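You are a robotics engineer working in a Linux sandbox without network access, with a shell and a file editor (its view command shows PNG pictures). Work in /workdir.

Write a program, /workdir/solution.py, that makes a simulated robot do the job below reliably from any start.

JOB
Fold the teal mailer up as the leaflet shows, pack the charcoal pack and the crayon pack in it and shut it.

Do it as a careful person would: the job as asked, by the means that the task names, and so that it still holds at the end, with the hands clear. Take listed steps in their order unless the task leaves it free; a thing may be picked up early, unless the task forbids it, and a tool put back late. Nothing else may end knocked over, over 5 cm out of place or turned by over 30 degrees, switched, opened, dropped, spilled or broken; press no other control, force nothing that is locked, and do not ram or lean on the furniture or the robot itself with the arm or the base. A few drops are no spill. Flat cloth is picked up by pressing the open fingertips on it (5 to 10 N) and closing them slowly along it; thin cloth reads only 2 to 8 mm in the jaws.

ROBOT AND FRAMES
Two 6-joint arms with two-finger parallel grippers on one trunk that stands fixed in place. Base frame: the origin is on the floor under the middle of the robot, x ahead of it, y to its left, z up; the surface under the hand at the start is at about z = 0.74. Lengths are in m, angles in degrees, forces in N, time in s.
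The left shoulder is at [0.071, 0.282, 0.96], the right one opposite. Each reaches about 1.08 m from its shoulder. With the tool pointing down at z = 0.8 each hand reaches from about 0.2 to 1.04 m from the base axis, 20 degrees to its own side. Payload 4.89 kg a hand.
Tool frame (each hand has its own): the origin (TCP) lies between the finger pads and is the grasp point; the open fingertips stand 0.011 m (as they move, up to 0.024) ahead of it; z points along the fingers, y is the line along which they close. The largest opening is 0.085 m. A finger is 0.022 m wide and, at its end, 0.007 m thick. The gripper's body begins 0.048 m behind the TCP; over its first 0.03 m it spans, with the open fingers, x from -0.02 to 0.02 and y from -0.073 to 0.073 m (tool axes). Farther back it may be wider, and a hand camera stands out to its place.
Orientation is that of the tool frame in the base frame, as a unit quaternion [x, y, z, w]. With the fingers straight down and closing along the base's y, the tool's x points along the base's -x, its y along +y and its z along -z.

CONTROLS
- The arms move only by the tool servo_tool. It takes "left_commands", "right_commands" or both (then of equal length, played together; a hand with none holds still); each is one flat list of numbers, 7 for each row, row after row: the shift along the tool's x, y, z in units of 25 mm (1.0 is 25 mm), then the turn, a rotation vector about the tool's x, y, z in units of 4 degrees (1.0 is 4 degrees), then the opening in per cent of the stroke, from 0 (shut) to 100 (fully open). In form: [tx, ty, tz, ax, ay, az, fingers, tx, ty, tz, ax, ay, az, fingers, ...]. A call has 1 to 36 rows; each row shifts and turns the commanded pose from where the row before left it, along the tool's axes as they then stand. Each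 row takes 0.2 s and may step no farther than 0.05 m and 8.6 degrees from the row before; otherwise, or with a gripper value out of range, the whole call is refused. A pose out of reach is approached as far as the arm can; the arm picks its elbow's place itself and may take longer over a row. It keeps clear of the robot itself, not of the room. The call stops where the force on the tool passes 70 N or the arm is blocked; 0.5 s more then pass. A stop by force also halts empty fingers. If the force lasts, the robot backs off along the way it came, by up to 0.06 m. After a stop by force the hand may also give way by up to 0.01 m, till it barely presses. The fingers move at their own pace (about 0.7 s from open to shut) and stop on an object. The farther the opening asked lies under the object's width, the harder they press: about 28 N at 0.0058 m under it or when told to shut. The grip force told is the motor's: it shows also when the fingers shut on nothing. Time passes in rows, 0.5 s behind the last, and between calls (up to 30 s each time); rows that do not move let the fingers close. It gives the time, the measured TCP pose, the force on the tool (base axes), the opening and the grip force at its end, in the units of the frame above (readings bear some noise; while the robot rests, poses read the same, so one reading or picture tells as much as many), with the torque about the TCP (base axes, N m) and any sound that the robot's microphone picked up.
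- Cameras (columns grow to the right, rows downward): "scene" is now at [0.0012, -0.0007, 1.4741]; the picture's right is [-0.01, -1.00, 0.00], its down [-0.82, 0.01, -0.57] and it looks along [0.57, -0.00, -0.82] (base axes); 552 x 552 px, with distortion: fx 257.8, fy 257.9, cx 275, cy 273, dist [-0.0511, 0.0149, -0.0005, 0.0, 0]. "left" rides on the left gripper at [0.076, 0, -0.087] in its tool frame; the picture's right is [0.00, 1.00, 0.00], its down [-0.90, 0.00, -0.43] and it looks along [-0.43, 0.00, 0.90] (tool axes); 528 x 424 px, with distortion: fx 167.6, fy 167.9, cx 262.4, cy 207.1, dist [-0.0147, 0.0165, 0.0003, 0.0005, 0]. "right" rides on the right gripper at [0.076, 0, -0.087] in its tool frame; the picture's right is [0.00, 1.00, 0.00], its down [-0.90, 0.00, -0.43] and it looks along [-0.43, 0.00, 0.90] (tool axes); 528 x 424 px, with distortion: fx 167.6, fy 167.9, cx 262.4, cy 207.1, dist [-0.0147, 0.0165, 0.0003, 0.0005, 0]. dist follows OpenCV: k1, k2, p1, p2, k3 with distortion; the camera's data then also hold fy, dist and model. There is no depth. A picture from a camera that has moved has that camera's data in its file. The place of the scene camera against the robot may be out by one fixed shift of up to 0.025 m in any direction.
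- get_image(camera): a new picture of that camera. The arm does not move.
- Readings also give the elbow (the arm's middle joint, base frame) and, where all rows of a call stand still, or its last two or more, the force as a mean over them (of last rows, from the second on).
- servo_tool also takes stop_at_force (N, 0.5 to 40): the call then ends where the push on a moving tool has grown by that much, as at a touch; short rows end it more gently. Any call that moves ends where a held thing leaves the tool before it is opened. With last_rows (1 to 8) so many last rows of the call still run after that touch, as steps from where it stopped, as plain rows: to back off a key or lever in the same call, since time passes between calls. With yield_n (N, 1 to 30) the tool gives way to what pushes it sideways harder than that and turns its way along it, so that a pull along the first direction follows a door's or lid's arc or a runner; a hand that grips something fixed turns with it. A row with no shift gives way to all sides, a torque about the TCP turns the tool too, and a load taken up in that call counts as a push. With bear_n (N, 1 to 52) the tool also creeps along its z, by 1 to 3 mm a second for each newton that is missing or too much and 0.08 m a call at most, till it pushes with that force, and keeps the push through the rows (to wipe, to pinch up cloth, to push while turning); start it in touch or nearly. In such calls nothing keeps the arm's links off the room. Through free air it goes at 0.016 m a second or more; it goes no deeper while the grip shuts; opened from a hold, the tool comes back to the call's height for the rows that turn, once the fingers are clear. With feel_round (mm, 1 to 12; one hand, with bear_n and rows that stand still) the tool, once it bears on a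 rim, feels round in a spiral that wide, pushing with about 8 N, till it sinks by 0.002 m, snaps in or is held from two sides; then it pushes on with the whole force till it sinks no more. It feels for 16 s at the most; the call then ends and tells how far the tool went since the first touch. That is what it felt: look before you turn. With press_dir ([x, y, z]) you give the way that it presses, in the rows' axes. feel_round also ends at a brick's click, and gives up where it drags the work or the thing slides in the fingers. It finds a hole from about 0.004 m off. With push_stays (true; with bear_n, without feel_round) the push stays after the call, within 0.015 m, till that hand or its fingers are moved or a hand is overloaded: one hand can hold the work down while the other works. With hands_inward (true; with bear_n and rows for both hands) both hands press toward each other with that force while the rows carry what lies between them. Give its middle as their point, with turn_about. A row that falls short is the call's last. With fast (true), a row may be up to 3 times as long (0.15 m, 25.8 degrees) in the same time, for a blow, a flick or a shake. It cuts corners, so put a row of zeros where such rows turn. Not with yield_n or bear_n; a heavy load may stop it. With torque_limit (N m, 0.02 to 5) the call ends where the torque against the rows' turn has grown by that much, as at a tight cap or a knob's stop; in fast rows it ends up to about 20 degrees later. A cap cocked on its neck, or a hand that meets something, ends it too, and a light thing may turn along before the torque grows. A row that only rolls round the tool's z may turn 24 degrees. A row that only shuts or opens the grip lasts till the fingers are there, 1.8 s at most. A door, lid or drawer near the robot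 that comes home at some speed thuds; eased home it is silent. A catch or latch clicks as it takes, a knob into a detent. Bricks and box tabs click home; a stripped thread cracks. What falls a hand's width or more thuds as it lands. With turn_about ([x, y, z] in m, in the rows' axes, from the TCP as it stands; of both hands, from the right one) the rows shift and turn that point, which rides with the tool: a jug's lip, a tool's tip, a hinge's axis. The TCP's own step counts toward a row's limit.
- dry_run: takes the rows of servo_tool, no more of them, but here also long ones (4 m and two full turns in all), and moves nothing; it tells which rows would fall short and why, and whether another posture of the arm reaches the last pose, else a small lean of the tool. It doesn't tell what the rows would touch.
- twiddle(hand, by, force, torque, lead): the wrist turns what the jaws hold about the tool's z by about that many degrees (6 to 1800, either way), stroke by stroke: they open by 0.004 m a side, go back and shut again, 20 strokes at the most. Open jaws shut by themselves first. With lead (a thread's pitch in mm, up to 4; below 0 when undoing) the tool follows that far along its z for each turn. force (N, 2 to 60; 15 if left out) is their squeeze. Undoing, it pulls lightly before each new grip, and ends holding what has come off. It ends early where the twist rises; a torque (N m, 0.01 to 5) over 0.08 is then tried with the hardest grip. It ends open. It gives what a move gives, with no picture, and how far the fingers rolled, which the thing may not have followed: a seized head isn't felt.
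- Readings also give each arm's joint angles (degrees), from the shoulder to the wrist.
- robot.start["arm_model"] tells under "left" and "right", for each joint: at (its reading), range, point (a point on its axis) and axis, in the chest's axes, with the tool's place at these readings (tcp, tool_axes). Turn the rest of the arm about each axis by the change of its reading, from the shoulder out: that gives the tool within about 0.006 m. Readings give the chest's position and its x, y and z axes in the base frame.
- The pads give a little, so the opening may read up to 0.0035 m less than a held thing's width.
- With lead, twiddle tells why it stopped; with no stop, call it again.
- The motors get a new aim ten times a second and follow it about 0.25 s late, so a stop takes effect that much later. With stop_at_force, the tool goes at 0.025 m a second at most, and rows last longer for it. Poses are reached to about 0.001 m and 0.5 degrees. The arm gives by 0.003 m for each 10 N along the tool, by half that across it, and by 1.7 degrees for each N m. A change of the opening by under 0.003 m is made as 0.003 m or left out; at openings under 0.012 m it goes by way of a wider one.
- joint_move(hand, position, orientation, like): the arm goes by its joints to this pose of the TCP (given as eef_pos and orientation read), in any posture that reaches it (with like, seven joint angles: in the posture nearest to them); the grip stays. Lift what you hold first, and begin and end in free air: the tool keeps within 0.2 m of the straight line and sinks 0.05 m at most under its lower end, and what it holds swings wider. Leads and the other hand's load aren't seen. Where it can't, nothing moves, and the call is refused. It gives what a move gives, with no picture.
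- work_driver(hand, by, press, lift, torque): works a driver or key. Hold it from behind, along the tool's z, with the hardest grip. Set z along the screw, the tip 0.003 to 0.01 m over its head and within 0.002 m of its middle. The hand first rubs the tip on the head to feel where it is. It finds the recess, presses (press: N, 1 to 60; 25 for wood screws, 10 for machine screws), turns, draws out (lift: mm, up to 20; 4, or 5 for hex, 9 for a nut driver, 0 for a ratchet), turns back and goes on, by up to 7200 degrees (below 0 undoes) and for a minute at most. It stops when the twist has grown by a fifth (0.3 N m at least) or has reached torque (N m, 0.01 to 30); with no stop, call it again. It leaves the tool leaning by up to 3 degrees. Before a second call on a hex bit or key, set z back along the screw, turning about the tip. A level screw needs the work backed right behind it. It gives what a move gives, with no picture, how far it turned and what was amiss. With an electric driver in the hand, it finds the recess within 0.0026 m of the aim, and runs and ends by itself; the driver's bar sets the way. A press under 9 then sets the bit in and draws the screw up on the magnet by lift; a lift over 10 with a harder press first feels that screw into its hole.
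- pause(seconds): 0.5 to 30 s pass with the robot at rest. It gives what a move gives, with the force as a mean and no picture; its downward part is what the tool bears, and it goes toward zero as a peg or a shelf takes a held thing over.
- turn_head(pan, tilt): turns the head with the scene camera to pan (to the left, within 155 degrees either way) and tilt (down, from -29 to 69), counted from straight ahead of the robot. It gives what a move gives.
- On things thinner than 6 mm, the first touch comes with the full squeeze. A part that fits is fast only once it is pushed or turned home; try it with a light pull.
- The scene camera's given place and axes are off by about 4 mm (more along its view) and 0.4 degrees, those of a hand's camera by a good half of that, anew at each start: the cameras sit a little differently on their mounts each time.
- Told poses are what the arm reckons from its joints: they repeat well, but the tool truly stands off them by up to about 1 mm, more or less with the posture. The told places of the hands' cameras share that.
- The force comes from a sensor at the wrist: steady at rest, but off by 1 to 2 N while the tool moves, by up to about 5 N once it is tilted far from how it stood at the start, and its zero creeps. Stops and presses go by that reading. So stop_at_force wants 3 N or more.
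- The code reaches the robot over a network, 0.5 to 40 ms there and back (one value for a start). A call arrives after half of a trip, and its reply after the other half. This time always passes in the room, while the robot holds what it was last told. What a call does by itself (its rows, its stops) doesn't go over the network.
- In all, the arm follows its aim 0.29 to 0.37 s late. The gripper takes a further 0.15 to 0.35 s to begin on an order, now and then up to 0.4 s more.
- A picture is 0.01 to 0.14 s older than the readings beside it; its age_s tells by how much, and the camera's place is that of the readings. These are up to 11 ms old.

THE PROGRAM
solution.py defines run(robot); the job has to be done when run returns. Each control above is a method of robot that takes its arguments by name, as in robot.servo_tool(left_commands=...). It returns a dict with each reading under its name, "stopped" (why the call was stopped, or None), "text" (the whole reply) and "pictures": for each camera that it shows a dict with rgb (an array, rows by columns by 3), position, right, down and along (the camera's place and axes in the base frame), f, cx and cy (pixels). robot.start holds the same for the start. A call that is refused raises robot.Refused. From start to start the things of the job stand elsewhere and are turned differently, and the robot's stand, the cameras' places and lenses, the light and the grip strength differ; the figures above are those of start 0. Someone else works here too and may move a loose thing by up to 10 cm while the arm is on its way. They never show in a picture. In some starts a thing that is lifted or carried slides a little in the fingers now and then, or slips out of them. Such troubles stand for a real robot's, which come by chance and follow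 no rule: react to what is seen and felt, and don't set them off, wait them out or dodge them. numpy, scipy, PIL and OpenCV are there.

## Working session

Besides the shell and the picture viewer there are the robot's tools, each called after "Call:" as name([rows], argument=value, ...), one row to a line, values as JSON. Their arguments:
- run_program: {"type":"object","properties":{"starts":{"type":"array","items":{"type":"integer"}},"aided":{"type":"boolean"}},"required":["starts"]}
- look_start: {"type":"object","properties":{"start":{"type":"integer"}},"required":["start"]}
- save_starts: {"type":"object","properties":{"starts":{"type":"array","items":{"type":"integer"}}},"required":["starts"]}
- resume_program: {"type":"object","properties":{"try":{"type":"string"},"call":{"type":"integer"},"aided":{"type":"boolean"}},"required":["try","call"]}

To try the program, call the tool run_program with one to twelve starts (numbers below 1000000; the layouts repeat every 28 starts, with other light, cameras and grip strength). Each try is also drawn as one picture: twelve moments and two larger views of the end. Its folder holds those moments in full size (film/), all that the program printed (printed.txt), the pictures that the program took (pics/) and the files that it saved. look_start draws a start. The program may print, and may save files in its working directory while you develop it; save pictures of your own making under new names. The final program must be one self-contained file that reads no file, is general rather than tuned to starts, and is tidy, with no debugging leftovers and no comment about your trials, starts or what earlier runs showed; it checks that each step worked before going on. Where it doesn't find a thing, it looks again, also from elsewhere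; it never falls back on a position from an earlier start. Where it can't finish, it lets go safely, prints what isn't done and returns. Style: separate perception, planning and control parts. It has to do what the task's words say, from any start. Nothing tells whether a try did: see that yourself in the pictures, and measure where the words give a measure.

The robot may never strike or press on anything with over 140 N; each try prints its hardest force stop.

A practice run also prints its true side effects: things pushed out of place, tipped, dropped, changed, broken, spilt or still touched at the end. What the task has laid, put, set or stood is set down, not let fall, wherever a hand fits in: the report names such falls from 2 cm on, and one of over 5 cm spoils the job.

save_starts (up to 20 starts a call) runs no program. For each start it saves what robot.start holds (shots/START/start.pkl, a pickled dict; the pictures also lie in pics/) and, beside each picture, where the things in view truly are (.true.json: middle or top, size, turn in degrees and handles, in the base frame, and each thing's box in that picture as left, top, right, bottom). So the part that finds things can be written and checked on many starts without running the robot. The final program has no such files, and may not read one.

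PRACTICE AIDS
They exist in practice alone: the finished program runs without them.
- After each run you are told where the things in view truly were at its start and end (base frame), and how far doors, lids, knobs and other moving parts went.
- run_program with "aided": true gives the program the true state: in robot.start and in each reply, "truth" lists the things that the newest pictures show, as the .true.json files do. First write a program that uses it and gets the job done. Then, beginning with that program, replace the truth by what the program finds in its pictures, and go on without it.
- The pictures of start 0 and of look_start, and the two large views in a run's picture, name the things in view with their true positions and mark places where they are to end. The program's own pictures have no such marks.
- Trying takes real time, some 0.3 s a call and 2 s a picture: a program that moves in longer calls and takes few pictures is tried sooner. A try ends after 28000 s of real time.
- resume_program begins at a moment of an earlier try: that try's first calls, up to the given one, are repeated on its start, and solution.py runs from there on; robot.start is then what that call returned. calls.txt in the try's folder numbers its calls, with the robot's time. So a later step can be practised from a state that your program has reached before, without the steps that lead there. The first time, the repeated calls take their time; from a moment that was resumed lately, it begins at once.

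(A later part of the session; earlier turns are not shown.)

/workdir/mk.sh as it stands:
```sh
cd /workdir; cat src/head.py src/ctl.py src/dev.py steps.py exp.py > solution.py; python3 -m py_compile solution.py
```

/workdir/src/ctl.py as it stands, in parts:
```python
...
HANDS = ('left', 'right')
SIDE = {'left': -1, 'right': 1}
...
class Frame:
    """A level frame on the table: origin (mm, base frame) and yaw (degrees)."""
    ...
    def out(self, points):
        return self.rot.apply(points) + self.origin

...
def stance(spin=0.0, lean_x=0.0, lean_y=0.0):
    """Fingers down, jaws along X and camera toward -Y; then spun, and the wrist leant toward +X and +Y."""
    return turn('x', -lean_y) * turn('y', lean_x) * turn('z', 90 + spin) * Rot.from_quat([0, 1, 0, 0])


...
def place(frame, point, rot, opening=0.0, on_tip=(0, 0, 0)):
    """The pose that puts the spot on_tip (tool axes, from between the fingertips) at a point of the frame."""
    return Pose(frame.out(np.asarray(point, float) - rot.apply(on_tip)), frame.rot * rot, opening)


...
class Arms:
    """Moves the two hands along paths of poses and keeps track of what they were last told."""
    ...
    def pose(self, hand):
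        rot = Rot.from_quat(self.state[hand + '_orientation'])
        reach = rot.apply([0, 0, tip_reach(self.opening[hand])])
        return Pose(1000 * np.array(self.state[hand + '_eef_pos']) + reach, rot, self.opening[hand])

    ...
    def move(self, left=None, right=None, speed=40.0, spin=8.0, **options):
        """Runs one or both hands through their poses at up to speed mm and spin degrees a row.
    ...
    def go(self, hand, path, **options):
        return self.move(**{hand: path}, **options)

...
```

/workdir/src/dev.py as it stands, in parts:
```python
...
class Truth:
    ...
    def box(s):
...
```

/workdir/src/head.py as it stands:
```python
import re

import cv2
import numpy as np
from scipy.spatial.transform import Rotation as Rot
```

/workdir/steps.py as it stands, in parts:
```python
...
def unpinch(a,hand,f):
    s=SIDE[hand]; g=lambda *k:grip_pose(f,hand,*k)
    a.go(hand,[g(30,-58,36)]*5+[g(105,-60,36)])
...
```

```bash
cd /workdir
python3 - <<'EOF'
import pickle,json,numpy as np,glob
from scipy.spatial.transform import Rotation as Rot
np.set_printoptions(precision=0,suppress=True,linewidth=200)
for n in range(28):
    s=pickle.load(open(f'shots/{n}/start.pkl','rb'))
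    T={}
    for f in glob.glob(f'shots/{n}/pics/*.true.json'):
        j=json.load(open(f)); 
        for t in (j if isinstance(j,list) else j.get('things',[])): T[t['name']]=t
    g=lambda k:(np.array(T[k]['centre'][:2])*1000,T[k]['yaw']) if k in T else None
    e=lambda h:(np.array(s[h+'_eef_pos'])*1000,Rot.from_quat(s[h+'_orientation']).as_euler('zyx',degrees=True)[0].round())
    print(n,'L',*e('left'),'R',*e('right'),'head',s['head pan, tilt'],'M',*g('teal mailer'),'C',*(g('charcoal pack') or '-'),'O',*(g('crayon pack') or '-'),[k for k in T if 'mailer' not in k and 'pack' not in k])
print(T['teal mailer'],T['crayon pack'],T['charcoal pack'],sep='\n'); print(s.keys()); print({k:v for k,v in s['pictures']['left'].items() if k!='rgb'})
EOF
```

```text
0 L [ 715.  337. 1001.] 180.0 R [ 541. -269. 1038.] -180.0 head [-0.4, 55.0] M [580. -16.] -84.0 C [652. 329.] 64.0 O [ 484. -329.] 147.0 []
1 L [492. 356. 988.] 180.0 R [ 558.  -57. 1003.] 180.0 head [5.2, 43.0] M [692. 167.] -157.0 C [704. 512.] -69.0 O [ 573. -203.] -119.0 []
2 L [643. 387. 999.] -180.0 R [ 611. -130.  977.] 180.0 head [5.4, 47.4] M [624.  71.] -57.0 C [790. 397.] 35.0 O [ 740. -225.] 50.0 []
3 L [ 618.  354. 1007.] 180.0 R [ 591. -174. 1032.] -180.0 head [4.5, 50.2] M [518.  51.] -111.0 C [752. 331.] 136.0 O [ 701. -296.] -14.0 []
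4 L [ 580.  304. 1047.] -180.0 R [ 618. -206. 1056.] -180.0 head [1.8, 48.5] M [594.  39.] -58.0 C [676. 392.] 90.0 O [ 793. -286.] -63.0 []
5 L [ 500.  346. 1043.] 180.0 R [ 676. -163. 1006.] -180.0 head [8.8, 53.5] M [565.  88.] -112.0 C [514. 426.] -49.0 O [ 541. -288.] 161.0 []
6 L [ 502.  248. 1033.] 180.0 R [ 736. -332.  983.] 180.0 head [0.7, 47.6] M [707.   2.] -113.0 C [747. 355.] -131.0 O [ 665. -341.] -179.0 []
7 L [ 590.  225. 1074.] 180.0 R [ 611. -251. 1061.] 180.0 head [-4.3, 50.3] M [511.  14.] -82.0 C [752. 243.] -69.0 O [ 649. -223.] -169.0 []
8 L [ 672.  288. 1011.] 180.0 R [ 411. -620. 1006.] -180.0 head [-5.2, 52.1] M [730.  -7.] -64.0 C [785. 309.] -27.0 O [ 863. -360.] -56.0 []
9 L [ 516.  325. 1039.] -180.0 R [ 411. -587. 1049.] 180.0 head [9.4, 46.9] M [818.  61.] 111.0 C [746. 390.] 9.0 O [ 913. -257.] 63.0 []
10 L [ 411.  575. 1108.] 180.0 R [ 380. -652. 1025.] 180.0 head [-8.0, 37.6] M [726. -94.] -68.0 C [848. 218.] 162.0 O [ 874. -400.] 12.0 []
11 L [568. 190. 978.] 180.0 R [ 387. -625. 1031.] 180.0 head [5.0, 51.1] M [680. -49.] -103.0 C [691. 317.] -9.0 O [ 765. -286.] 45.0 []
12 L [ 630.  318. 1068.] 180.0 R [ 546. -233. 1083.] -180.0 head [1.0, 64.4] M [520.  43.] -119.0 C [532. 382.] 74.0 O [ 482. -386.] 139.0 []
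13 L [ 520.  338. 1023.] 180.0 R [ 597. -136. 1017.] 180.0 head [4.6, 54.3] M [633.  57.] -69.0 C [717. 381.] -179.0 O [ 709. -225.] 26.0 []
14 L [ 684.  304. 1052.] 180.0 R [ 501. -251. 1032.] 180.0 head [2.1, 41.2] M [605.  -9.] -115.0 C [634. 343.] -69.0 O [ 575. -400.] 12.0 []
15 L [ 500.  415. 1000.] 180.0 R [ 549. -113. 1064.] -180.0 head [12.4, 45.4] M [716. 149.] 33.0 C [735. 517.] 54.0 O [ 566. -140.] 112.0 []
16 L [ 634.  143. 1019.] 180.0 R [ 667. -370. 1043.] 180.0 head [-7.6, 43.6] M [718. -78.] -50.0 C [832. 290.] -98.0 O [ 830. -394.] -130.0 []
17 L [ 561.  318. 1038.] 180.0 R [555. -83. 978.] -180.0 head [11.3, 61.5] M [533. 107.] -66.0 C [512. 406.] -151.0 O [ 628. -239.] 77.0 []
18 L [ 598.  264. 1019.] -180.0 R [ 523. -201. 1044.] 180.0 head [2.9, 41.6] M [615.  31.] -112.0 C [705. 465.] 55.0 O [ 568. -320.] -132.0 []
19 L [ 674.  356. 1063.] 180.0 R [ 555.  -79. 1020.] 180.0 head [5.8, 50.4] M [679. 125.] -178.0 C [628. 374.] 52.0 O [ 544. -186.] 58.0 []
20 L [ 518.  319. 1011.] 180.0 R [ 625. -189. 1065.] 180.0 head [3.0, 57.8] M [680. 152.] -104.0 C [786. 478.] 3.0 O [ 780. -187.] -111.0 []
21 L [ 535.  282. 1031.] 180.0 R [ 546. -240. 1042.] -180.0 head [-7.3, 56.2] M [687. 109.] 124.0 C [918. 248.] 116.0 O [ 734. -278.] 100.0 []
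22 L [ 684.  332. 1004.] 180.0 R [ 541. -148. 1057.] 180.0 head [8.4, 51.2] M [628.  24.] -19.0 C [590. 372.] -128.0 O [ 743. -231.] 139.0 []
23 L [ 548.  347. 1034.] 180.0 R [ 596. -189. 1055.] 180.0 head [5.3, 54.5] M [767.  49.] -143.0 C [653. 440.] 120.0 O [ 657. -245.] 90.0 []
24 L [ 529.  312. 1072.] -180.0 R [ 654. -212.  972.] 180.0 head [15.0, 39.0] M [686.  15.] -86.0 C [746. 404.] 44.0 O [ 819. -168.] 76.0 []
25 L [ 493.  484. 1033.] 180.0 R [ 558.  -48. 1075.] -180.0 head [9.8, 56.5] M [556. 207.] -99.0 C [728. 503.] -82.0 O [ 503. -148.] 176.0 []
26 L [ 498.  257. 1056.] 180.0 R [ 525. -198. 1032.] 180.0 head [3.9, 43.8] M [557.  -3.] -113.0 C [551. 402.] 169.0 O [ 603. -279.] -86.0 []
27 L [398. 595. 975.] 180.0 R [ 585. -277. 1000.] 180.0 head [-2.9, 43.0] M [718. -45.] -135.0 C [778. 258.] 48.0 O [ 750. -347.] 83.0 []
{'name': 'teal mailer', 'centre': [0.718, -0.045, 0.741], 'size': [0.206, 0.108, 0.003], 'yaw': -135.0, 'tilt': 0, 'foot_top_z': [0.74, 0.743], 'box': [-30, 258, 74, 322]}
{'name': 'crayon pack', 'centre': [0.75, -0.347, 0.748], 'size': [0.09, 0.052, 0.017], 'yaw': 83.0, 'tilt': 0, 'foot_top_z': [0.74, 0.757]}
{'name': 'charcoal pack', 'centre': [0.778, 0.258, 0.748], 'size': [0.13, 0.045, 0.017], 'yaw': 48.0, 'tilt': 0, 'foot_top_z': [0.74, 0.757]}
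dict_keys(['stopped', 'text', 'clock', 'left_eef_pos', 'left_orientation', 'left_contact_force', 'left_ft_torque', 'left_width', 'left_gripper_force', 'left_joint angles', 'left_elbow', 'right_eef_pos', 'right_orientation', 'right_contact_force', 'right_ft_torque', 'right_width', 'right_gripper_force', 'right_joint angles', 'right_elbow', 'chest position', 'chest axes', 'head pan, tilt', 'pictures', 'arm_model'])
{'position': array([0., 1., 1.]), 'right': array([ 0.,  1., -0.]), 'down': array([ 1., -0.,  0.]), 'along': array([ 0., -0., -1.]), 'f': 167.6, 'cx': 262.4, 'cy': 207.1, 'fy': 167.9, 'dist': array([-0.,  0.,  0.,  0.,  0.]), 'model': 'radial', 'age_s': 0.101}
```

View /workdir/runs/044_start0/film.png

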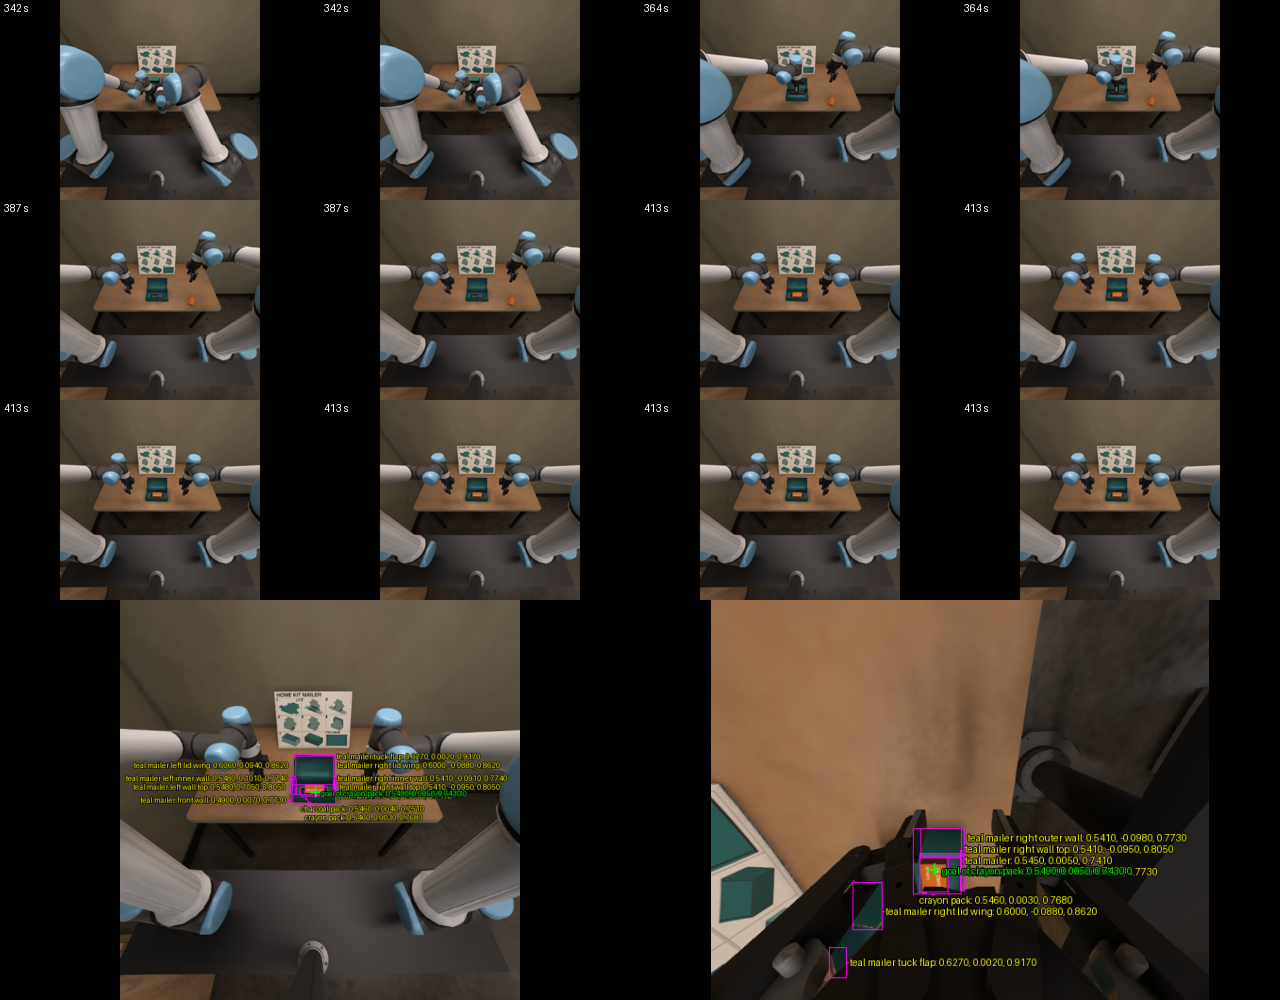

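```bash
cd /workdir; cat > exp.py <<'EOF'
def run(robot):
    a=Arms(robot); shots=[]
    def snap(cam,tag):
        r=robot.get_image(camera=cam); shots.append(dict(tag=tag,cam=cam,pic=r['pictures'][cam],truth=r.get('truth'),tcp={h:(a.state[h+'_eef_pos'],a.state[h+'_orientation']) for h in HANDS}))
    W=Frame([0,0,740],-90)
    park=lambda h:place(W,(SIDE[h]*520,480,300),stance(),85)
    a.state=robot.turn_head(pan=0,tilt=50)
    a.move(left=park('left'),right=park('right'),speed=48)
    snap('scene','survey')
    m={t['name']:t for t in shots[0]['truth']}['teal mailer']; f=Frame([*(1000*np.array(m['centre'][:2])),740],m['yaw'])
    C=Frame(f.out([0,55,0]),-90)
    for h in HANDS:
        for spin in (-90,0,90):
            R=stance(SIDE[h]*spin)
            a.go(h,place(C,(0,0,350),R,85,(76,0,-98)),speed=48,spin=8.4); snap(h,f'cal{spin}')
        a.go(h,place(C,(SIDE[h]*350,0,250),stance(),85),speed=48,spin=8.4)
    print(a.state['clock'],a.heard)
    pickle.dump(shots,open('shots.pkl','wb'))
EOF
bash mk.sh
```

```text
(no output)
```

Call:
run_program(starts=[1,9,12,21], aided=true)

```text
start 1: the program ran to its end; ended at 23 s after 13 calls; force stops 0; side effects: none; picture: runs/045_start1/film.png
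truly, at the start (base frame, m): teal mailer middle [0.692, 0.167, 0.741], turned -157.0 degrees; charcoal pack middle [0.704, 0.512, 0.748], turned -69.0 degrees; teal mailer inside top [0.694, 0.164, 0.743], turned -157.0 degrees; crayon pack middle [0.573, -0.203, 0.748], turned -119.0 degrees; teal mailer right lid wing middle [0.652, -0.034, 0.741], turned to 0.0 degrees (shut 90.0, open 0.0); teal mailer right back ear middle [0.611, 0.042, 0.741], turned to 0.0 degrees (shut 90.0, open 0.0); teal mailer right front ear middle [0.545, 0.196, 0.741], turned to -0.0 degrees (shut 90.0, open 0.0); teal mailer right inner wall middle [0.504, 0.087, 0.741], turned to -0.0 degrees (shut 90.0, open 0.0); teal mailer right wall top middle [0.536, 0.101, 0.741], turned to -0.0 degrees (shut 90.0, open 0.0); teal mailer right outer wall middle [0.568, 0.115, 0.741], turned to -0.0 degrees (shut 90.0, open 0.0); teal mailer front wall middle [0.659, 0.246, 0.741], turned to 0.0 degrees (shut 90.0, open 0.0); teal mailer lid middle [0.758, 0.012, 0.741], turned to -0.0 degrees (shut 90.0, open 0.0); teal mailer back wall middle [0.726, 0.089, 0.741], turned to -0.0 degrees (shut 90.0, open 0.0); teal mailer tuck flap middle [0.79, -0.062, 0.741], turned to -0.0 degrees (shut 90.0, open 0.0); teal mailer left front ear middle [0.773, 0.293, 0.741], turned to -0.0 degrees (shut 90.0, open 0.0); teal mailer left lid wing middle [0.864, 0.057, 0.741], turned to 0.0 degrees (shut 90.0, open 0.0)
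truly, at the end (base frame, m): teal mailer middle [0.692, 0.167, 0.741], turned -157.0 degrees; charcoal pack middle [0.704, 0.512, 0.748], turned -69.0 degrees; teal mailer inside top [0.694, 0.164, 0.743], turned -157.0 degrees; crayon pack middle [0.573, -0.203, 0.748], turned -119.0 degrees; teal mailer back wall middle [0.726, 0.089, 0.741], turned to -0.0 degrees (shut 90.0, open 0.0); teal mailer left back ear middle [0.839, 0.139, 0.741], turned to 0.0 degrees (shut 90.0, open 0.0); teal mailer lid middle [0.758, 0.012, 0.741], turned to -0.0 degrees (shut 90.0, open 0.0); teal mailer left lid wing middle [0.864, 0.057, 0.741], turned to 0.0 degrees (shut 90.0, open 0.0); teal mailer left outer wall middle [0.816, 0.22, 0.741], turned to -0.0 degrees (shut 90.0, open 0.0); teal mailer tuck flap middle [0.79, -0.062, 0.741], turned to -0.0 degrees (shut 90.0, open 0.0); teal mailer left wall top middle [0.848, 0.234, 0.741], turned to 0.0 degrees (shut 90.0, open 0.0); teal mailer right back ear middle [0.611, 0.042, 0.741], turned to 0.0 degrees (shut 90.0, open 0.0); teal mailer right lid wing middle [0.652, -0.034, 0.741], turned to 0.0 degrees (shut 90.0, open 0.0); teal mailer left front ear middle [0.773, 0.293, 0.741], turned to -0.0 degrees (shut 90.0, open 0.0); teal mailer left inner wall middle [0.88, 0.247, 0.741], turned to 0.0 degrees (shut 90.0, open 0.0); teal mailer front wall middle [0.659, 0.246, 0.741], turned to 0.0 degrees (shut 90.0, open 0.0)
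truly, parts that move: teal mailer right lid wing turns from 90 (shut) to 0 (open) degrees: 0 at the start, 0 to 0 on the way, 0 at the end; teal mailer right back ear turns from 90 (shut) to 0 (open) degrees: 0 at the start, 0 to 0 on the way, 0 at the end; teal mailer right front ear turns from 90 (shut) to 0 (open) degrees: -0 at the start, -0 to -0 on the way, -0 at the end; teal mailer right inner wall turns from 90 (shut) to 0 (open) degrees: -0 at the start, -0 to -0 on the way, -0 at the end; teal mailer right wall top turns from 90 (shut) to 0 (open) degrees: -0 at the start, -0 to -0 on the way, -0 at the end; teal mailer right outer wall turns from 90 (shut) to 0 (open) degrees: -0 at the start, -0 to -0 on the way, -0 at the end; teal mailer front wall turns from 90 (shut) to 0 (open) degrees: 0 at the start, 0 to 0 on the way, 0 at the end; teal mailer lid turns from 90 (shut) to 0 (open) degrees: -0 at the start, -0 to -0 on the way, -0 at the end
right hand out of reach, approached as far as the arm can: row 9 (row 9: joint 3 at its end (1 is at the shoulder); short by 0.009 m and 5.0 degrees)

start 9: the program ran to its end; ended at 21 s after 13 calls; force stops 0; side effects: none; picture: runs/045_start9/film.png
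truly, at the start (base frame, m): teal mailer middle [0.818, 0.061, 0.741], turned 111.0 degrees; charcoal pack middle [0.746, 0.39, 0.748], turned 9.0 degrees; teal mailer inside top [0.814, 0.06, 0.743], turned 111.0 degrees; crayon pack middle [0.913, -0.257, 0.748], turned 63.0 degrees; teal mailer right lid wing middle [0.618, 0.109, 0.741], turned to 0.0 degrees (shut 90.0, open 0.0); teal mailer right inner wall middle [0.746, 0.252, 0.741], turned to 0.0 degrees (shut 90.0, open 0.0); teal mailer right back ear middle [0.695, 0.147, 0.741], turned to 0.0 degrees (shut 90.0, open 0.0); teal mailer right wall top middle [0.758, 0.22, 0.741], turned to 0.0 degrees (shut 90.0, open 0.0); teal mailer right outer wall middle [0.77, 0.187, 0.741], turned to -0.0 degrees (shut 90.0, open 0.0)
truly, at the end (base frame, m): teal mailer middle [0.818, 0.061, 0.741], turned 111.0 degrees; charcoal pack middle [0.746, 0.39, 0.748], turned 9.0 degrees; teal mailer inside top [0.814, 0.06, 0.743], turned 111.0 degrees; crayon pack middle [0.913, -0.257, 0.748], turned 63.0 degrees; teal mailer back wall middle [0.737, 0.031, 0.741], turned to -0.0 degrees (shut 90.0, open 0.0); teal mailer left outer wall middle [0.865, -0.065, 0.741], turned to -0.0 degrees (shut 90.0, open 0.0); teal mailer front wall middle [0.897, 0.091, 0.741], turned to 0.0 degrees (shut 90.0, open 0.0); teal mailer left back ear middle [0.782, -0.084, 0.741], turned to 0.0 degrees (shut 90.0, open 0.0); teal mailer left front ear middle [0.94, -0.025, 0.741], turned to -0.0 degrees (shut 90.0, open 0.0); teal mailer left wall top middle [0.877, -0.098, 0.741], turned to 0.0 degrees (shut 90.0, open 0.0); teal mailer right inner wall middle [0.746, 0.252, 0.741], turned to 0.0 degrees (shut 90.0,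 open 0.0); teal mailer lid middle [0.659, 0.001, 0.741], turned to -0.0 degrees (shut 90.0, open 0.0); teal mailer left inner wall middle [0.89, -0.13, 0.741], turned to 0.0 degrees (shut 90.0, open 0.0); teal mailer right wall top middle [0.758, 0.22, 0.741], turned to 0.0 degrees (shut 90.0, open 0.0); teal mailer left lid wing middle [0.699, -0.107, 0.741], turned to 0.0 degrees (shut 90.0, open 0.0); teal mailer right outer wall middle [0.77, 0.187, 0.741], turned to -0.0 degrees (shut 90.0, open 0.0)
truly, parts that move: teal mailer right lid wing turns from 90 (shut) to 0 (open) degrees: 0 at the start, 0 to 0 on the way, 0 at the end; teal mailer right inner wall turns from 90 (shut) to 0 (open) degrees: 0 at the start, 0 to 0 on the way, 0 at the end; teal mailer right back ear turns from 90 (shut) to 0 (open) degrees: 0 at the start, 0 to 0 on the way, 0 at the end; teal mailer right wall top turns from 90 (shut) to 0 (open) degrees: 0 at the start, 0 to 0 on the way, 0 at the end; teal mailer right outer wall turns from 90 (shut) to 0 (open) degrees: -0 at the start, -0 to -0 on the way, -0 at the end; teal mailer back wall turns from 90 (shut) to 0 (open) degrees: -0 at the start, -0 to -0 on the way, -0 at the end; teal mailer right front ear turns from 90 (shut) to 0 (open) degrees: -0 at the start, -0 to -0 on the way, -0 at the end; teal mailer front wall turns from 90 (shut) to 0 (open) degrees: 0 at the start, 0 to 0 on the way, 0 at the end
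right hand out of reach, approached as far as the arm can: row 9 (row 9: joint 3 at its end (1 is at the shoulder); short by 0.012 m and 8.0 degrees)

start 12: the program ran to its end; ended at 28 s after 17 calls; force stops 0; side effects: none; picture: runs/045_start12/film.png
truly, at the start (base frame, m): teal mailer middle [0.52, 0.043, 0.741], turned -119.0 degrees; charcoal pack middle [0.532, 0.382, 0.748], turned 74.0 degrees; teal mailer inside top [0.524, 0.041, 0.743], turned -119.0 degrees; crayon pack middle [0.482, -0.386, 0.748], turned 139.0 degrees; teal mailer left inner wall middle [0.618, 0.222, 0.741], turned to 0.0 degrees (shut 90.0, open 0.0); teal mailer left wall top middle [0.602, 0.192, 0.741], turned to 0.0 degrees (shut 90.0, open 0.0); teal mailer right lid wing middle [0.614, -0.14, 0.741], turned to 0.0 degrees (shut 90.0, open 0.0); teal mailer right back ear middle [0.534, -0.106, 0.741], turned to 0.0 degrees (shut 90.0, open 0.0); teal mailer left outer wall middle [0.585, 0.161, 0.741], turned to -0.0 degrees (shut 90.0, open 0.0); teal mailer left front ear middle [0.506, 0.192, 0.741], turned to -0.0 degrees (shut 90.0, open 0.0); teal mailer right inner wall middle [0.422, -0.136, 0.741], turned to 0.0 degrees (shut 90.0, open 0.0); teal mailer right wall top middle [0.438, -0.106, 0.741], turned to 0.0 degrees (shut 90.0, open 0.0); teal mailer right outer wall middle [0.455, -0.076, 0.741], turned to -0.0 degrees (shut 90.0, open 0.0); teal mailer left back ear middle [0.653, 0.111, 0.741], turned to 0.0 degrees (shut 90.0, open 0.0); teal mailer lid middle [0.669, -0.039, 0.741], turned to -0.0 degrees (shut 90.0, open 0.0); teal mailer back wall middle [0.595, 0.002, 0.741], turned to -0.0 degrees (shut 90.0, open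 0.0)
truly, at the end (base frame, m): teal mailer middle [0.52, 0.043, 0.741], turned -119.0 degrees; charcoal pack middle [0.532, 0.382, 0.748], turned 74.0 degrees; teal mailer inside top [0.524, 0.041, 0.743], turned -119.0 degrees; crayon pack middle [0.482, -0.386, 0.748], turned 139.0 degrees; teal mailer left inner wall middle [0.618, 0.222, 0.741], turned to 0.0 degrees (shut 90.0, open 0.0); teal mailer left wall top middle [0.602, 0.192, 0.741], turned to 0.0 degrees (shut 90.0, open 0.0); teal mailer left front ear middle [0.506, 0.192, 0.741], turned to -0.0 degrees (shut 90.0, open 0.0); teal mailer right lid wing middle [0.614, -0.14, 0.741], turned to 0.0 degrees (shut 90.0, open 0.0); teal mailer left outer wall middle [0.585, 0.161, 0.741], turned to -0.0 degrees (shut 90.0, open 0.0); teal mailer right back ear middle [0.534, -0.106, 0.741], turned to 0.0 degrees (shut 90.0, open 0.0); teal mailer right inner wall middle [0.422, -0.136, 0.741], turned to 0.0 degrees (shut 90.0, open 0.0); teal mailer right wall top middle [0.438, -0.106, 0.741], turned to 0.0 degrees (shut 90.0, open 0.0); teal mailer left back ear middle [0.653, 0.111, 0.741], turned to 0.0 degrees (shut 90.0, open 0.0); teal mailer right outer wall middle [0.455, -0.076, 0.741], turned to -0.0 degrees (shut 90.0, open 0.0); teal mailer front wall middle [0.445, 0.084, 0.741], turned to 0.0 degrees (shut 90.0, open 0.0); teal mailer tuck flap middle [0.739, -0.077, 0.741], turned to -0.0 degrees (shut 90.0, open 0.0)
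truly, parts that move: teal mailer left inner wall turns from 90 (shut) to 0 (open) degrees: 0 at the start, 0 to 0 on the way, 0 at the end; teal mailer left wall top turns from 90 (shut) to 0 (open) degrees: 0 at the start, 0 to 0 on the way, 0 at the end; teal mailer right lid wing turns from 90 (shut) to 0 (open) degrees: 0 at the start, 0 to 0 on the way, 0 at the end; teal mailer right back ear turns from 90 (shut) to 0 (open) degrees: 0 at the start, 0 to 0 on the way, 0 at the end; teal mailer left outer wall turns from 90 (shut) to 0 (open) degrees: -0 at the start, -0 to -0 on the way, -0 at the end; teal mailer left front ear turns from 90 (shut) to 0 (open) degrees: -0 at the start, -0 to -0 on the way, -0 at the end; teal mailer right inner wall turns from 90 (shut) to 0 (open) degrees: 0 at the start, 0 to 0 on the way, 0 at the end; teal mailer right wall top turns from 90 (shut) to 0 (open) degrees: 0 at the start, 0 to 0 on the way, 0 at the end
28.3  SHORT right 2

start 21: the program ran to its end; ended at 30 s after 17 calls; force stops 0; side effects: none; picture: runs/045_start21/film.png
truly, at the start (base frame, m): teal mailer middle [0.687, 0.109, 0.741], turned 124.0 degrees; charcoal pack middle [0.918, 0.248, 0.748], turned 116.0 degrees; teal mailer inside top [0.684, 0.106, 0.743], turned 124.0 degrees; crayon pack middle [0.734, -0.278, 0.748], turned 100.0 degrees; teal mailer right inner wall middle [0.574, 0.279, 0.741], turned to 0.0 degrees (shut 90.0, open 0.0); teal mailer right wall top middle [0.593, 0.25, 0.741], turned to 0.0 degrees (shut 90.0, open 0.0); teal mailer right outer wall middle [0.613, 0.221, 0.741], turned to -0.0 degrees (shut 90.0, open 0.0); teal mailer right back ear middle [0.549, 0.165, 0.741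], turned to 0.0 degrees (shut 90.0, open 0.0); teal mailer right front ear middle [0.689, 0.258, 0.741], turned to -0.0 degrees (shut 90.0, open 0.0); teal mailer right lid wing middle [0.482, 0.111, 0.741], turned to -0.0 degrees (shut 90.0, open 0.0); teal mailer left lid wing middle [0.609, -0.081, 0.741], turned to 0.0 degrees (shut 90.0, open 0.0); teal mailer tuck flap middle [0.479, -0.029, 0.741], turned to -0.0 degrees (shut 90.0, open 0.0); teal mailer back wall middle [0.616, 0.061, 0.741], turned to -0.0 degrees (shut 90.0, open 0.0); teal mailer left back ear middle [0.685, -0.041, 0.741], turned to 0.0 degrees (shut 90.0, open 0.0); teal mailer front wall middle [0.758, 0.156, 0.741], turned to 0.0 degrees (shut 90.0, open 0.0); teal mailer lid middle [0.546, 0.015, 0.741], turned to -0.0 degrees (shut 90.0, open 0.0)
truly, at the end (base frame, m): teal mailer middle [0.687, 0.109, 0.741], turned 124.0 degrees; charcoal pack middle [0.918, 0.248, 0.748], turned 116.0 degrees; teal mailer inside top [0.684, 0.106, 0.743], turned 124.0 degrees; crayon pack middle [0.734, -0.278, 0.748], turned 100.0 degrees; teal mailer right inner wall middle [0.574, 0.279, 0.741], turned to 0.0 degrees (shut 90.0, open 0.0); teal mailer right front ear middle [0.689, 0.258, 0.741], turned to -0.0 degrees (shut 90.0, open 0.0); teal mailer right wall top middle [0.593, 0.25, 0.741], turned to 0.0 degrees (shut 90.0, open 0.0); teal mailer left lid wing middle [0.609, -0.081, 0.741], turned to 0.0 degrees (shut 90.0, open 0.0); teal mailer right outer wall middle [0.613, 0.221, 0.741], turned to -0.0 degrees (shut 90.0, open 0.0); teal mailer left back ear middle [0.685, -0.041, 0.741], turned to 0.0 degrees (shut 90.0, open 0.0); teal mailer left inner wall middle [0.8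, -0.062, 0.741], turned to 0.0 degrees (shut 90.0, open 0.0); teal mailer left wall top middle [0.781, -0.033, 0.741], turned to 0.0 degrees (shut 90.0, open 0.0); teal mailer right back ear middle [0.549, 0.165, 0.741], turned to 0.0 degrees (shut 90.0, open 0.0); teal mailer tuck flap middle [0.479, -0.029, 0.741], turned to -0.0 degrees (shut 90.0, open 0.0); teal mailer left outer wall middle [0.762, -0.004, 0.741], turned to -0.0 degrees (shut 90.0, open 0.0); teal mailer front wall middle [0.758, 0.156, 0.741], turned to 0.0 degrees (shut 90.0, open 0.0)
truly, parts that move: teal mailer right inner wall turns from 90 (shut) to 0 (open) degrees: 0 at the start, 0 to 0 on the way, 0 at the end; teal mailer right wall top turns from 90 (shut) to 0 (open) degrees: 0 at the start, 0 to 0 on the way, 0 at the end; teal mailer right outer wall turns from 90 (shut) to 0 (open) degrees: -0 at the start, -0 to -0 on the way, -0 at the end; teal mailer right back ear turns from 90 (shut) to 0 (open) degrees: 0 at the start, 0 to 0 on the way, 0 at the end; teal mailer right front ear turns from 90 (shut) to 0 (open) degrees: -0 at the start, -0 to -0 on the way, -0 at the end; teal mailer right lid wing turns from 90 (shut) to 0 (open) degrees: -0 at the start, -0 to -0 on the way, -0 at the end; teal mailer left lid wing turns from 90 (shut) to 0 (open) degrees: 0 at the start, 0 to 0 on the way, 0 at the end; teal mailer tuck flap turns from 90 (shut) to 0 (open) degrees: -0 at the start, -0 to -0 on the way, -0 at the end
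29.7  SHORT right 2
```

```bash
cd /workdir; ls -la --time-style=full-iso runs/04[5-8]*/ | head -60
```

```text
runs/045_start1/:
total 824
drwxr-xr-x  4 agent agent   4096 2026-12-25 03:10:28.783121116 +0000 .
drwxr-xr-x 48 agent agent   4096 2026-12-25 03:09:49.379119454 +0000 ..
-rw-r--r--  1 agent agent    253 1970-01-01 00:00:00.000000000 +0000 calls.txt
drwxr-xr-x  2 agent agent   4096 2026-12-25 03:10:28.771121115 +0000 film
-rw-r--r--  1 agent agent 788696 1970-01-01 00:00:00.000000000 +0000 film.png
drwxr-xr-x  2 agent agent   4096 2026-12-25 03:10:17.266521127 +0000 pics
-rw-r--r--  1 agent agent    150 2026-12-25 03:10:19.755120735 +0000 printed.txt
-rw-r--r--  1 agent agent  24893 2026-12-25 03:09:48.667119424 +0000 solution.py

runs/045_start12/:
total 5804
drwxr-xr-x  4 agent agent    4096 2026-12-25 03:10:35.403121395 +0000 .
drwxr-xr-x 48 agent agent    4096 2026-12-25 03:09:49.379119454 +0000 ..
-rw-r--r--  1 agent agent     335 1970-01-01 00:00:00.000000000 +0000 calls.txt
drwxr-xr-x  2 agent agent    4096 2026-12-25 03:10:35.379121394 +0000 film
-rw-r--r--  1 agent agent  918604 1970-01-01 00:00:00.000000000 +0000 film.png
drwxr-xr-x  2 agent agent    4096 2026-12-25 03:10:24.043536734 +0000 pics
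-rw-r--r--  1 agent agent      20 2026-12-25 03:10:26.755121030 +0000 printed.txt
-rw-r--r--  1 agent agent 4968049 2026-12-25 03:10:26.760121657 +0000 shots.pkl
-rw-r--r--  1 agent agent   24893 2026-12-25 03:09:49.212973142 +0000 solution.py

runs/045_start21/:
total 5780
drwxr-xr-x  4 agent agent    4096 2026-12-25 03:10:37.415121480 +0000 .
drwxr-xr-x 48 agent agent    4096 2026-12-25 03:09:49.379119454 +0000 ..
-rw-r--r--  1 agent agent     335 1970-01-01 00:00:00.000000000 +0000 calls.txt
drwxr-xr-x  2 agent agent    4096 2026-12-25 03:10:37.399121479 +0000 film
-rw-r--r--  1 agent agent  895663 1970-01-01 00:00:00.000000000 +0000 film.png
drwxr-xr-x  2 agent agent    4096 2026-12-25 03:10:24.715120944 +0000 pics
-rw-r--r--  1 agent agent      20 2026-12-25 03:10:28.622484609 +0000 printed.txt
-rw-r--r--  1 agent agent 4968422 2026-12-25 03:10:28.627121109 +0000 shots.pkl
-rw-r--r--  1 agent agent   24893 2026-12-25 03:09:49.387153786 +0000 solution.py

runs/045_start9/:
total 824
drwxr-xr-x  4 agent agent   4096 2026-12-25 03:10:26.731121029 +0000 .
drwxr-xr-x 48 agent agent   4096 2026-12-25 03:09:49.379119454 +0000 ..
-rw-r--r--  1 agent agent    251 1970-01-01 00:00:00.000000000 +0000 calls.txt
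drwxr-xr-x  2 agent agent   4096 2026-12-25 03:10:26.715121029 +0000 film
-rw-r--r--  1 agent agent 790120 1970-01-01 00:00:00.000000000 +0000 film.png
drwxr-xr-x  2 agent agent   4096 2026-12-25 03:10:15.463835218 +0000 pics
-rw-r--r--  1 agent agent    150 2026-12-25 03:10:17.845759961 +0000 printed.txt
-rw-r--r--  1 agent agent  24893 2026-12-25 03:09:48.961925772 +0000 solution.py
```

```bash
cd /workdir
python3 - <<'EOF'
import pickle,cv2,numpy as np
A=pickle.load(open('runs/045_start12/shots.pkl','rb')); B=pickle.load(open('runs/045_start21/shots.pkl','rb'))
def g(s): return cv2.resize(s['pic']['rgb'],(528,424)) if s['cam']=='scene' else s['pic']['rgb']
M=np.vstack([np.hstack([g(A[0]),g(A[1]),g(A[2])]),np.hstack([g(B[0]),g(B[5]),g(B[6])])])
cv2.imwrite('v/a.png',M[...,::-1])
EOF
```

```text
(no output)
```

View /workdir/v/a.png

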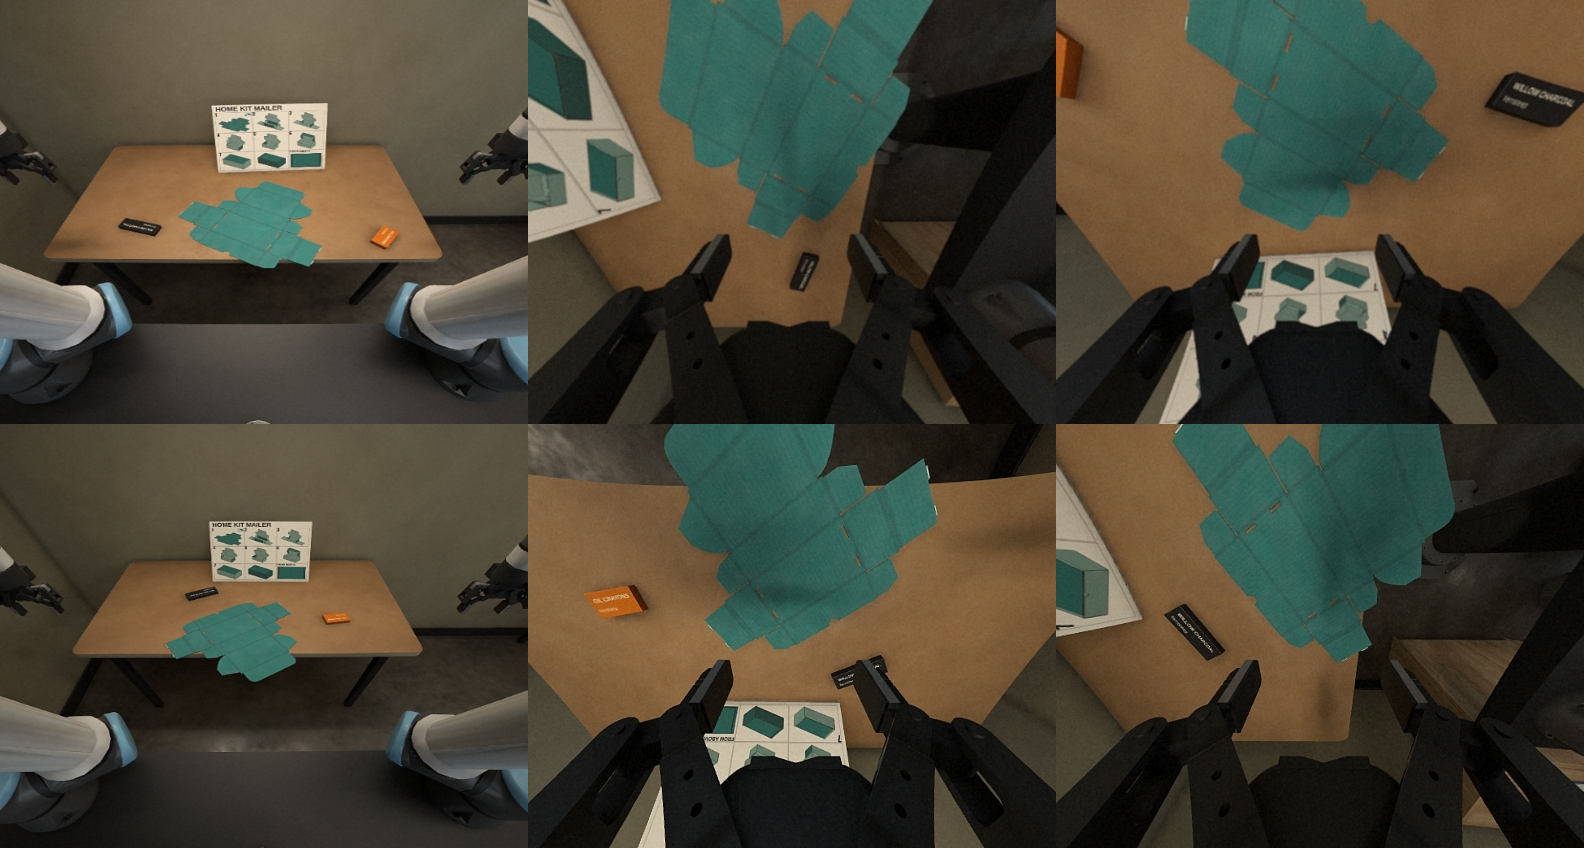

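```bash
cd /workdir; for r in 030 031 032 033 034 035 036 037; do echo "== $r $(wc -l < runs/${r}_start0/calls.txt) calls; first: $(head -c 60 runs/${r}_start0/printed.txt | head -1)"; done; sed -n '/^def run/,$p' runs/037_start0/solution.py; cut -c1-150 runs/037_start0/printed.txt | tail -12;  sed -n '/^def run/,$p' runs/036_start0/solution.py; cut -c1-170 runs/036_start0/printed.txt
```

```text
== 030 48 calls; first: 78s dwell R[ 69.9 -19.6  43.3][-0.4 -4.4  2.9] BW=85 FW=138 
== 031 70 calls; first: 129s lifted L[-30.  -55.   49.7][-0.6  0.   0. ] R[261.3  -9
== 032 76 calls; first: 158s 0 L[-24.4 -53.4  29.8][2.3 0.2 0. ] R[99.5  0.2 27.5][-
== 033 81 calls; first: 158s 0 L[-24.4 -53.4  29.8][2.3 0.2 0. ] R[99.5  0.2 27.5][-
== 034 79 calls; first: 155s 0 L[-23.8 -53.5  29.8][ 3.7 -0.  -0.2] R[99.  -0.1 27.6
== 035 82 calls; first: 155s 0 L[-23.8 -53.5  29.8][ 3.7 -0.  -0.2] R[99.  -0.1 27.6
== 036 113 calls; first: 179s off BW=88 FW=90 RFE=90 RIW=87 ROW=90 RWT=92 |[-1. -1.] 
== 037 121 calls; first: 249s 0 L[-99.7  21.1  24.5][ 1.4 -1.6  1.5] BW=89 FW=90 LBE=
def run(robot):
    a=Arms(robot); T=Truth(a); f=T.box(); a.opening={'left':11,'right':0}; a.aim={h:a.pose(h) for h in HANDS}
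    f=Frame([541.5,0.5,740],-90); T.f=f; s=-1; hand='left'; R=stance(0,0,-38)
    def lg(t): T.log(t,hand); print('   ',a.state[hand+'_ft_torque'],round(a.width(hand),1),a.state[hand+'_gripper_force'],{n[5:]:t['now'] for n,t in T.things().items() if 'now' in t and 'left' in n and 'wall' in n})
    lg('0')
    for z in (18,12,6,0):
        a.go(hand,[place(f,(s*100,24,z),R,11)]*3,speed=3); lg(z)
    a.go(hand,[place(f,(s*100,24,20),R,11)]*2); lg('up')
    a.go(hand,[place(f,(s*100,24,20),R,8)]*3); lg('8')
    for z in (12,6,0):
        a.go(hand,[place(f,(s*100,24,z),R,8)]*3,speed=3); lg(z)
    a.go(hand,[place(f,(s*100,24,20),R,8),place(f,(s*100,24,20),R,30)]+[place(f,(s*100,24,20),R,30)]*2+[place(f,(s*100,-10,95),R,30)]); lg('up')
256s up L[-99.8  23.9  18.9][ 1.9 -2.7 -2.2]  |[-1.5  1.5] -1.0  
    [-0.02, -0.09, -0.01] 11.7 2.4 {'inner wall': 108.0, 'outer wall': 89.8}
258s 8 L[-100.1   24.3   19.2][ 0.1 -3.2 -1.1] LIW=110 |[-0.5  1.5] -1.0  
    [0.07, -0.11, -0.17] 9.7 10.1 {'inner wall': 110.2, 'outer wall': 90.0}
260s 12 L[-100.3   24.3   17.2][-0.7 -2.  10.5] LIW=104 |[-0.5  0.5] -1.0  
    [0.1, 0.13, -0.09] 9.9 10.6 {'inner wall': 103.7, 'outer wall': 89.8}
261s 6 L[-100.2   24.2   16. ][-1.2 -2.9 23.5] LIW=98 |[-0.5  0.5] -1.0  heard: click, click
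    [0.18, 0.24, -0.04] 9.9 11.1 {'inner wall': 98.3, 'outer wall': 89.9}
263s 0 L[-100.    24.4   14.9][-2.4 -5.4 36.1] LIW=89 |[-0.5  0.5] -1.0  
    [0.22, 0.59, -0.06] 9.9 10.6 {'inner wall': 88.7, 'outer wall': 89.9}
265s up L[-100.4   -9.2   94.5][ 0.2 -0.2 -1.2]  |[-0.5  0.5] -1.0  
    [0.02, -0.09, 0.0] 29.9 0.0 {'inner wall': 88.5, 'outer wall': 89.6}
def run(robot):
    a=Arms(robot); T=Truth(a); f=T.box(); a.opening={'left':0,'right':30}; a.aim={h:a.pose(h) for h in HANDS}
    f=Frame([540,0,740],-90); T.f=f
    unpinch(a,'left',f)
    a.go('left',[place(f,(-200,-30,130),stance(-45,-10))]); T.log('off')
    f=T.box(); pinch(a,T,'right',f,lean=2)
    a.bear('right',[a.aim['right']]*4,12,DOWN,push_stays=True); T.log('bear','right')
    a.go('left',[place(f,(-200,0,130),stance(0,-10)),place(f,(-200,40,120),slant(180,30,-45))])
    back_ear(a,T,'left',f)
    front_ear(a,T,'left',f)
    side_up(a,T,'left',f)
    side_lock(a,T,'left',f)
    print({n:t['now'] for n,t in T.things().items() if 'now' in t})
179s off BW=88 FW=90 RFE=90 RIW=87 ROW=90 RWT=92 |[-1. -1.] 0.0  
186s pinch R[ 25.3 -55.   30.6][-0.5  0.4  0.9] LBE=-15 |[-0.2 -1. ] 0.0  
2.9 22.2
187s bear R[ 25.2 -54.8  30.5][ 2.  -2.4 12.9]  |[-0.2 -1. ] 0.0  
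193s at L[-120.9   87.6   14. ][-2.3 -0.2  1.4]  |[-0.2 -1. ] 0.0  
196s 45 L[-133.5   38.5   17.7][-2.2  1.4  0.6] LBE=40 |[-0.2 -1. ] 0.0  
199s 120 L[-91.3  19.4  19.5][-2.7 -1.1  0.3] LBE=119 |[-0.2 -1. ] 0.0  
204s 152 L[-74.6  27.8  18.8][-1.4 -1.5  0.5] LBE=150 |[-0.2 -1. ] 0.0  
206s rel L[-167.5   26.    38.6][-1.6 -0.3  0. ] LBE=86 |[-0.2 -1. ] 0.0  
210s at L[-121.9  -82.5   25.4][-1.2 -0.3  0.7]  |[-0.2 -1. ] 0.0  
212s 45 L[-130.3  -45.1   25.1][-1.3 -3.2  0. ] LFE=38 |[-0.2  1. ] -1.0  
214s 120 L[-94.7 -18.5  25.5][-3.1  0.   0.4] LFE=117 |[0.8 1. ] -1.0  
219s 152 L[-77.6 -24.7  25.6][-2.3  0.2  0.1] LFE=150 |[-0.2  1. ] 0.0  
222s rel L[-165.9  -30.9   85.2][-0.8 -0.1 -0.2] LFE=86 |[-0.2  1. ] 0.0  
224s lifted L[-262.1  -10.3   12.7][-1.8  0.1  0.3] R[ 29.7 -55.3  49.9][-0.6 -0.2  0.1]  |[ 0.8 -2. ] 0.0 tilt6  
left inner wall [-201.2   -4.    46. ]
right inner wall [99.8 -1.  47. ]
226s under L[-216.4  -10.4    8.4][-2.   0.   0.6]  |[ 0.8 -2. ] 0.0 tilt6  
227s down L[-218.7   -9.9   18. ][-2.6 -0.1 -0.1] R[ 25.1 -53.7  30. ][-0.1  0.1  1. ] LIW=6 LOW=13 |[-0.2  0. ] 0.0  
229s 45 L[-191.6  -10.5   77.7][-2.3 -0.6 -0.5] LOW=41 |[-0.2  0. ] 0.0  
231s 75 L[-141.8   -9.7  111.8][-1.7 -0.2 -0.8] LBE=88 LFE=88 LOW=71 |[-0.2  0. ] 0.0  
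232s 90 L[-111.7   -9.9  118. ][-1.7 -0.4  0.4] LOW=86 |[-0.2  0. ] 0.0  
234s 100 L[-95.4   0.1 118.2][-2.9 -1.   0.1] LBE=90 LFE=90 LOW=90 |[-0.2  0. ] 0.0  
235s 115 L[-82.1  -0.1 115.3][-3.2 -0.3 -0.4] LIW=13 |[-0.2  0. ] 0.0  
236s 130 L[-80.7   0.1 106.1][-1.6 -0.4  2.7]  |[-0.2  0. ] 0.0  
238s 150 L[-82.2   0.2  91.8][-0.5  0.1  3. ]  |[-0.2  0. ] 0.0  
239s 170 L[-87.8   0.2  77.8][ 0.3 -0.2  1.8] LIW=11 |[-0.2  0. ] 0.0  
241s 190 L[-91.2   0.3  61.7][ 0.1 -0.8  1.2] LOW=87 |[-0.2  0. ] 0.0  
245s 262 L[-95.9   0.5  30. ][ 3.8 -2.3  7.9] LIW=66 LOW=89 |[-0.2  0. ] 0.0  
249s lean L[-99.3  23.5  24.7][ 1.4 -1.6  1.5] R[ 24.3 -51.2  30.1][-1.5  0.9 -0.4] LIW=108 |[-0.2  3. ] -1.0  
252s press L[-99.1  22.9  16.1][ 0.6 -4.2 37.5]  |[-0.2  3. ] -1.0  
255s up L[-99.9 -11.   94.6][ 0.5 -0.2 -1.3] R[ 24.4 -51.6  30.2][-0.4 -0.4  0.5]  |[-0.2  3. ] -1.0  
{'front wall': 89.4, 'right front ear': 89.5, 'left front ear': 89.5, 'left inner wall': 107.6, 'left outer wall': 89.8, 'left lid wing': 0.0, 'right inner wall': 87.3, '
```

```bash
cd /workdir; cat > exp.py <<'EOF'
def run(robot):
    a=Arms(robot); T=Truth(a); f=T.box(); a.opening={'left':0,'right':30}; a.aim={h:a.pose(h) for h in HANDS}; a.pressed.add('left'); shots=[]
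    def snap(cam,tag):
        r=robot.get_image(camera=cam); shots.append(dict(tag=tag,cam=cam,pic=r['pictures'][cam],truth=r.get('truth')))
    cam=lambda p,R:place(f,p,R,85,(76,0,-98))
    a.go('right',[place(f,(40,0,250),stance(90,5),85),cam((170,-50,320),stance())]); snap('right','a')
    a.go('right',cam((200,-70,230),stance())); snap('right','b')
    unpinch(a,'left',f); a.go('left',[place(f,(-200,-50,130),stance(-45),40),cam((-170,-100,300),stance(0,0,-15))]); snap('left','c')
    a.go('left',cam((-300,-50,300),stance()))
    a.go('right',[cam((170,-50,340),stance()),cam((20,-30,340),stance())]); snap('right','d'); snap('scene','e')
    pickle.dump(shots,open('shots.pkl','wb'))
EOF
bash mk.sh
```

```text
(no output)
```

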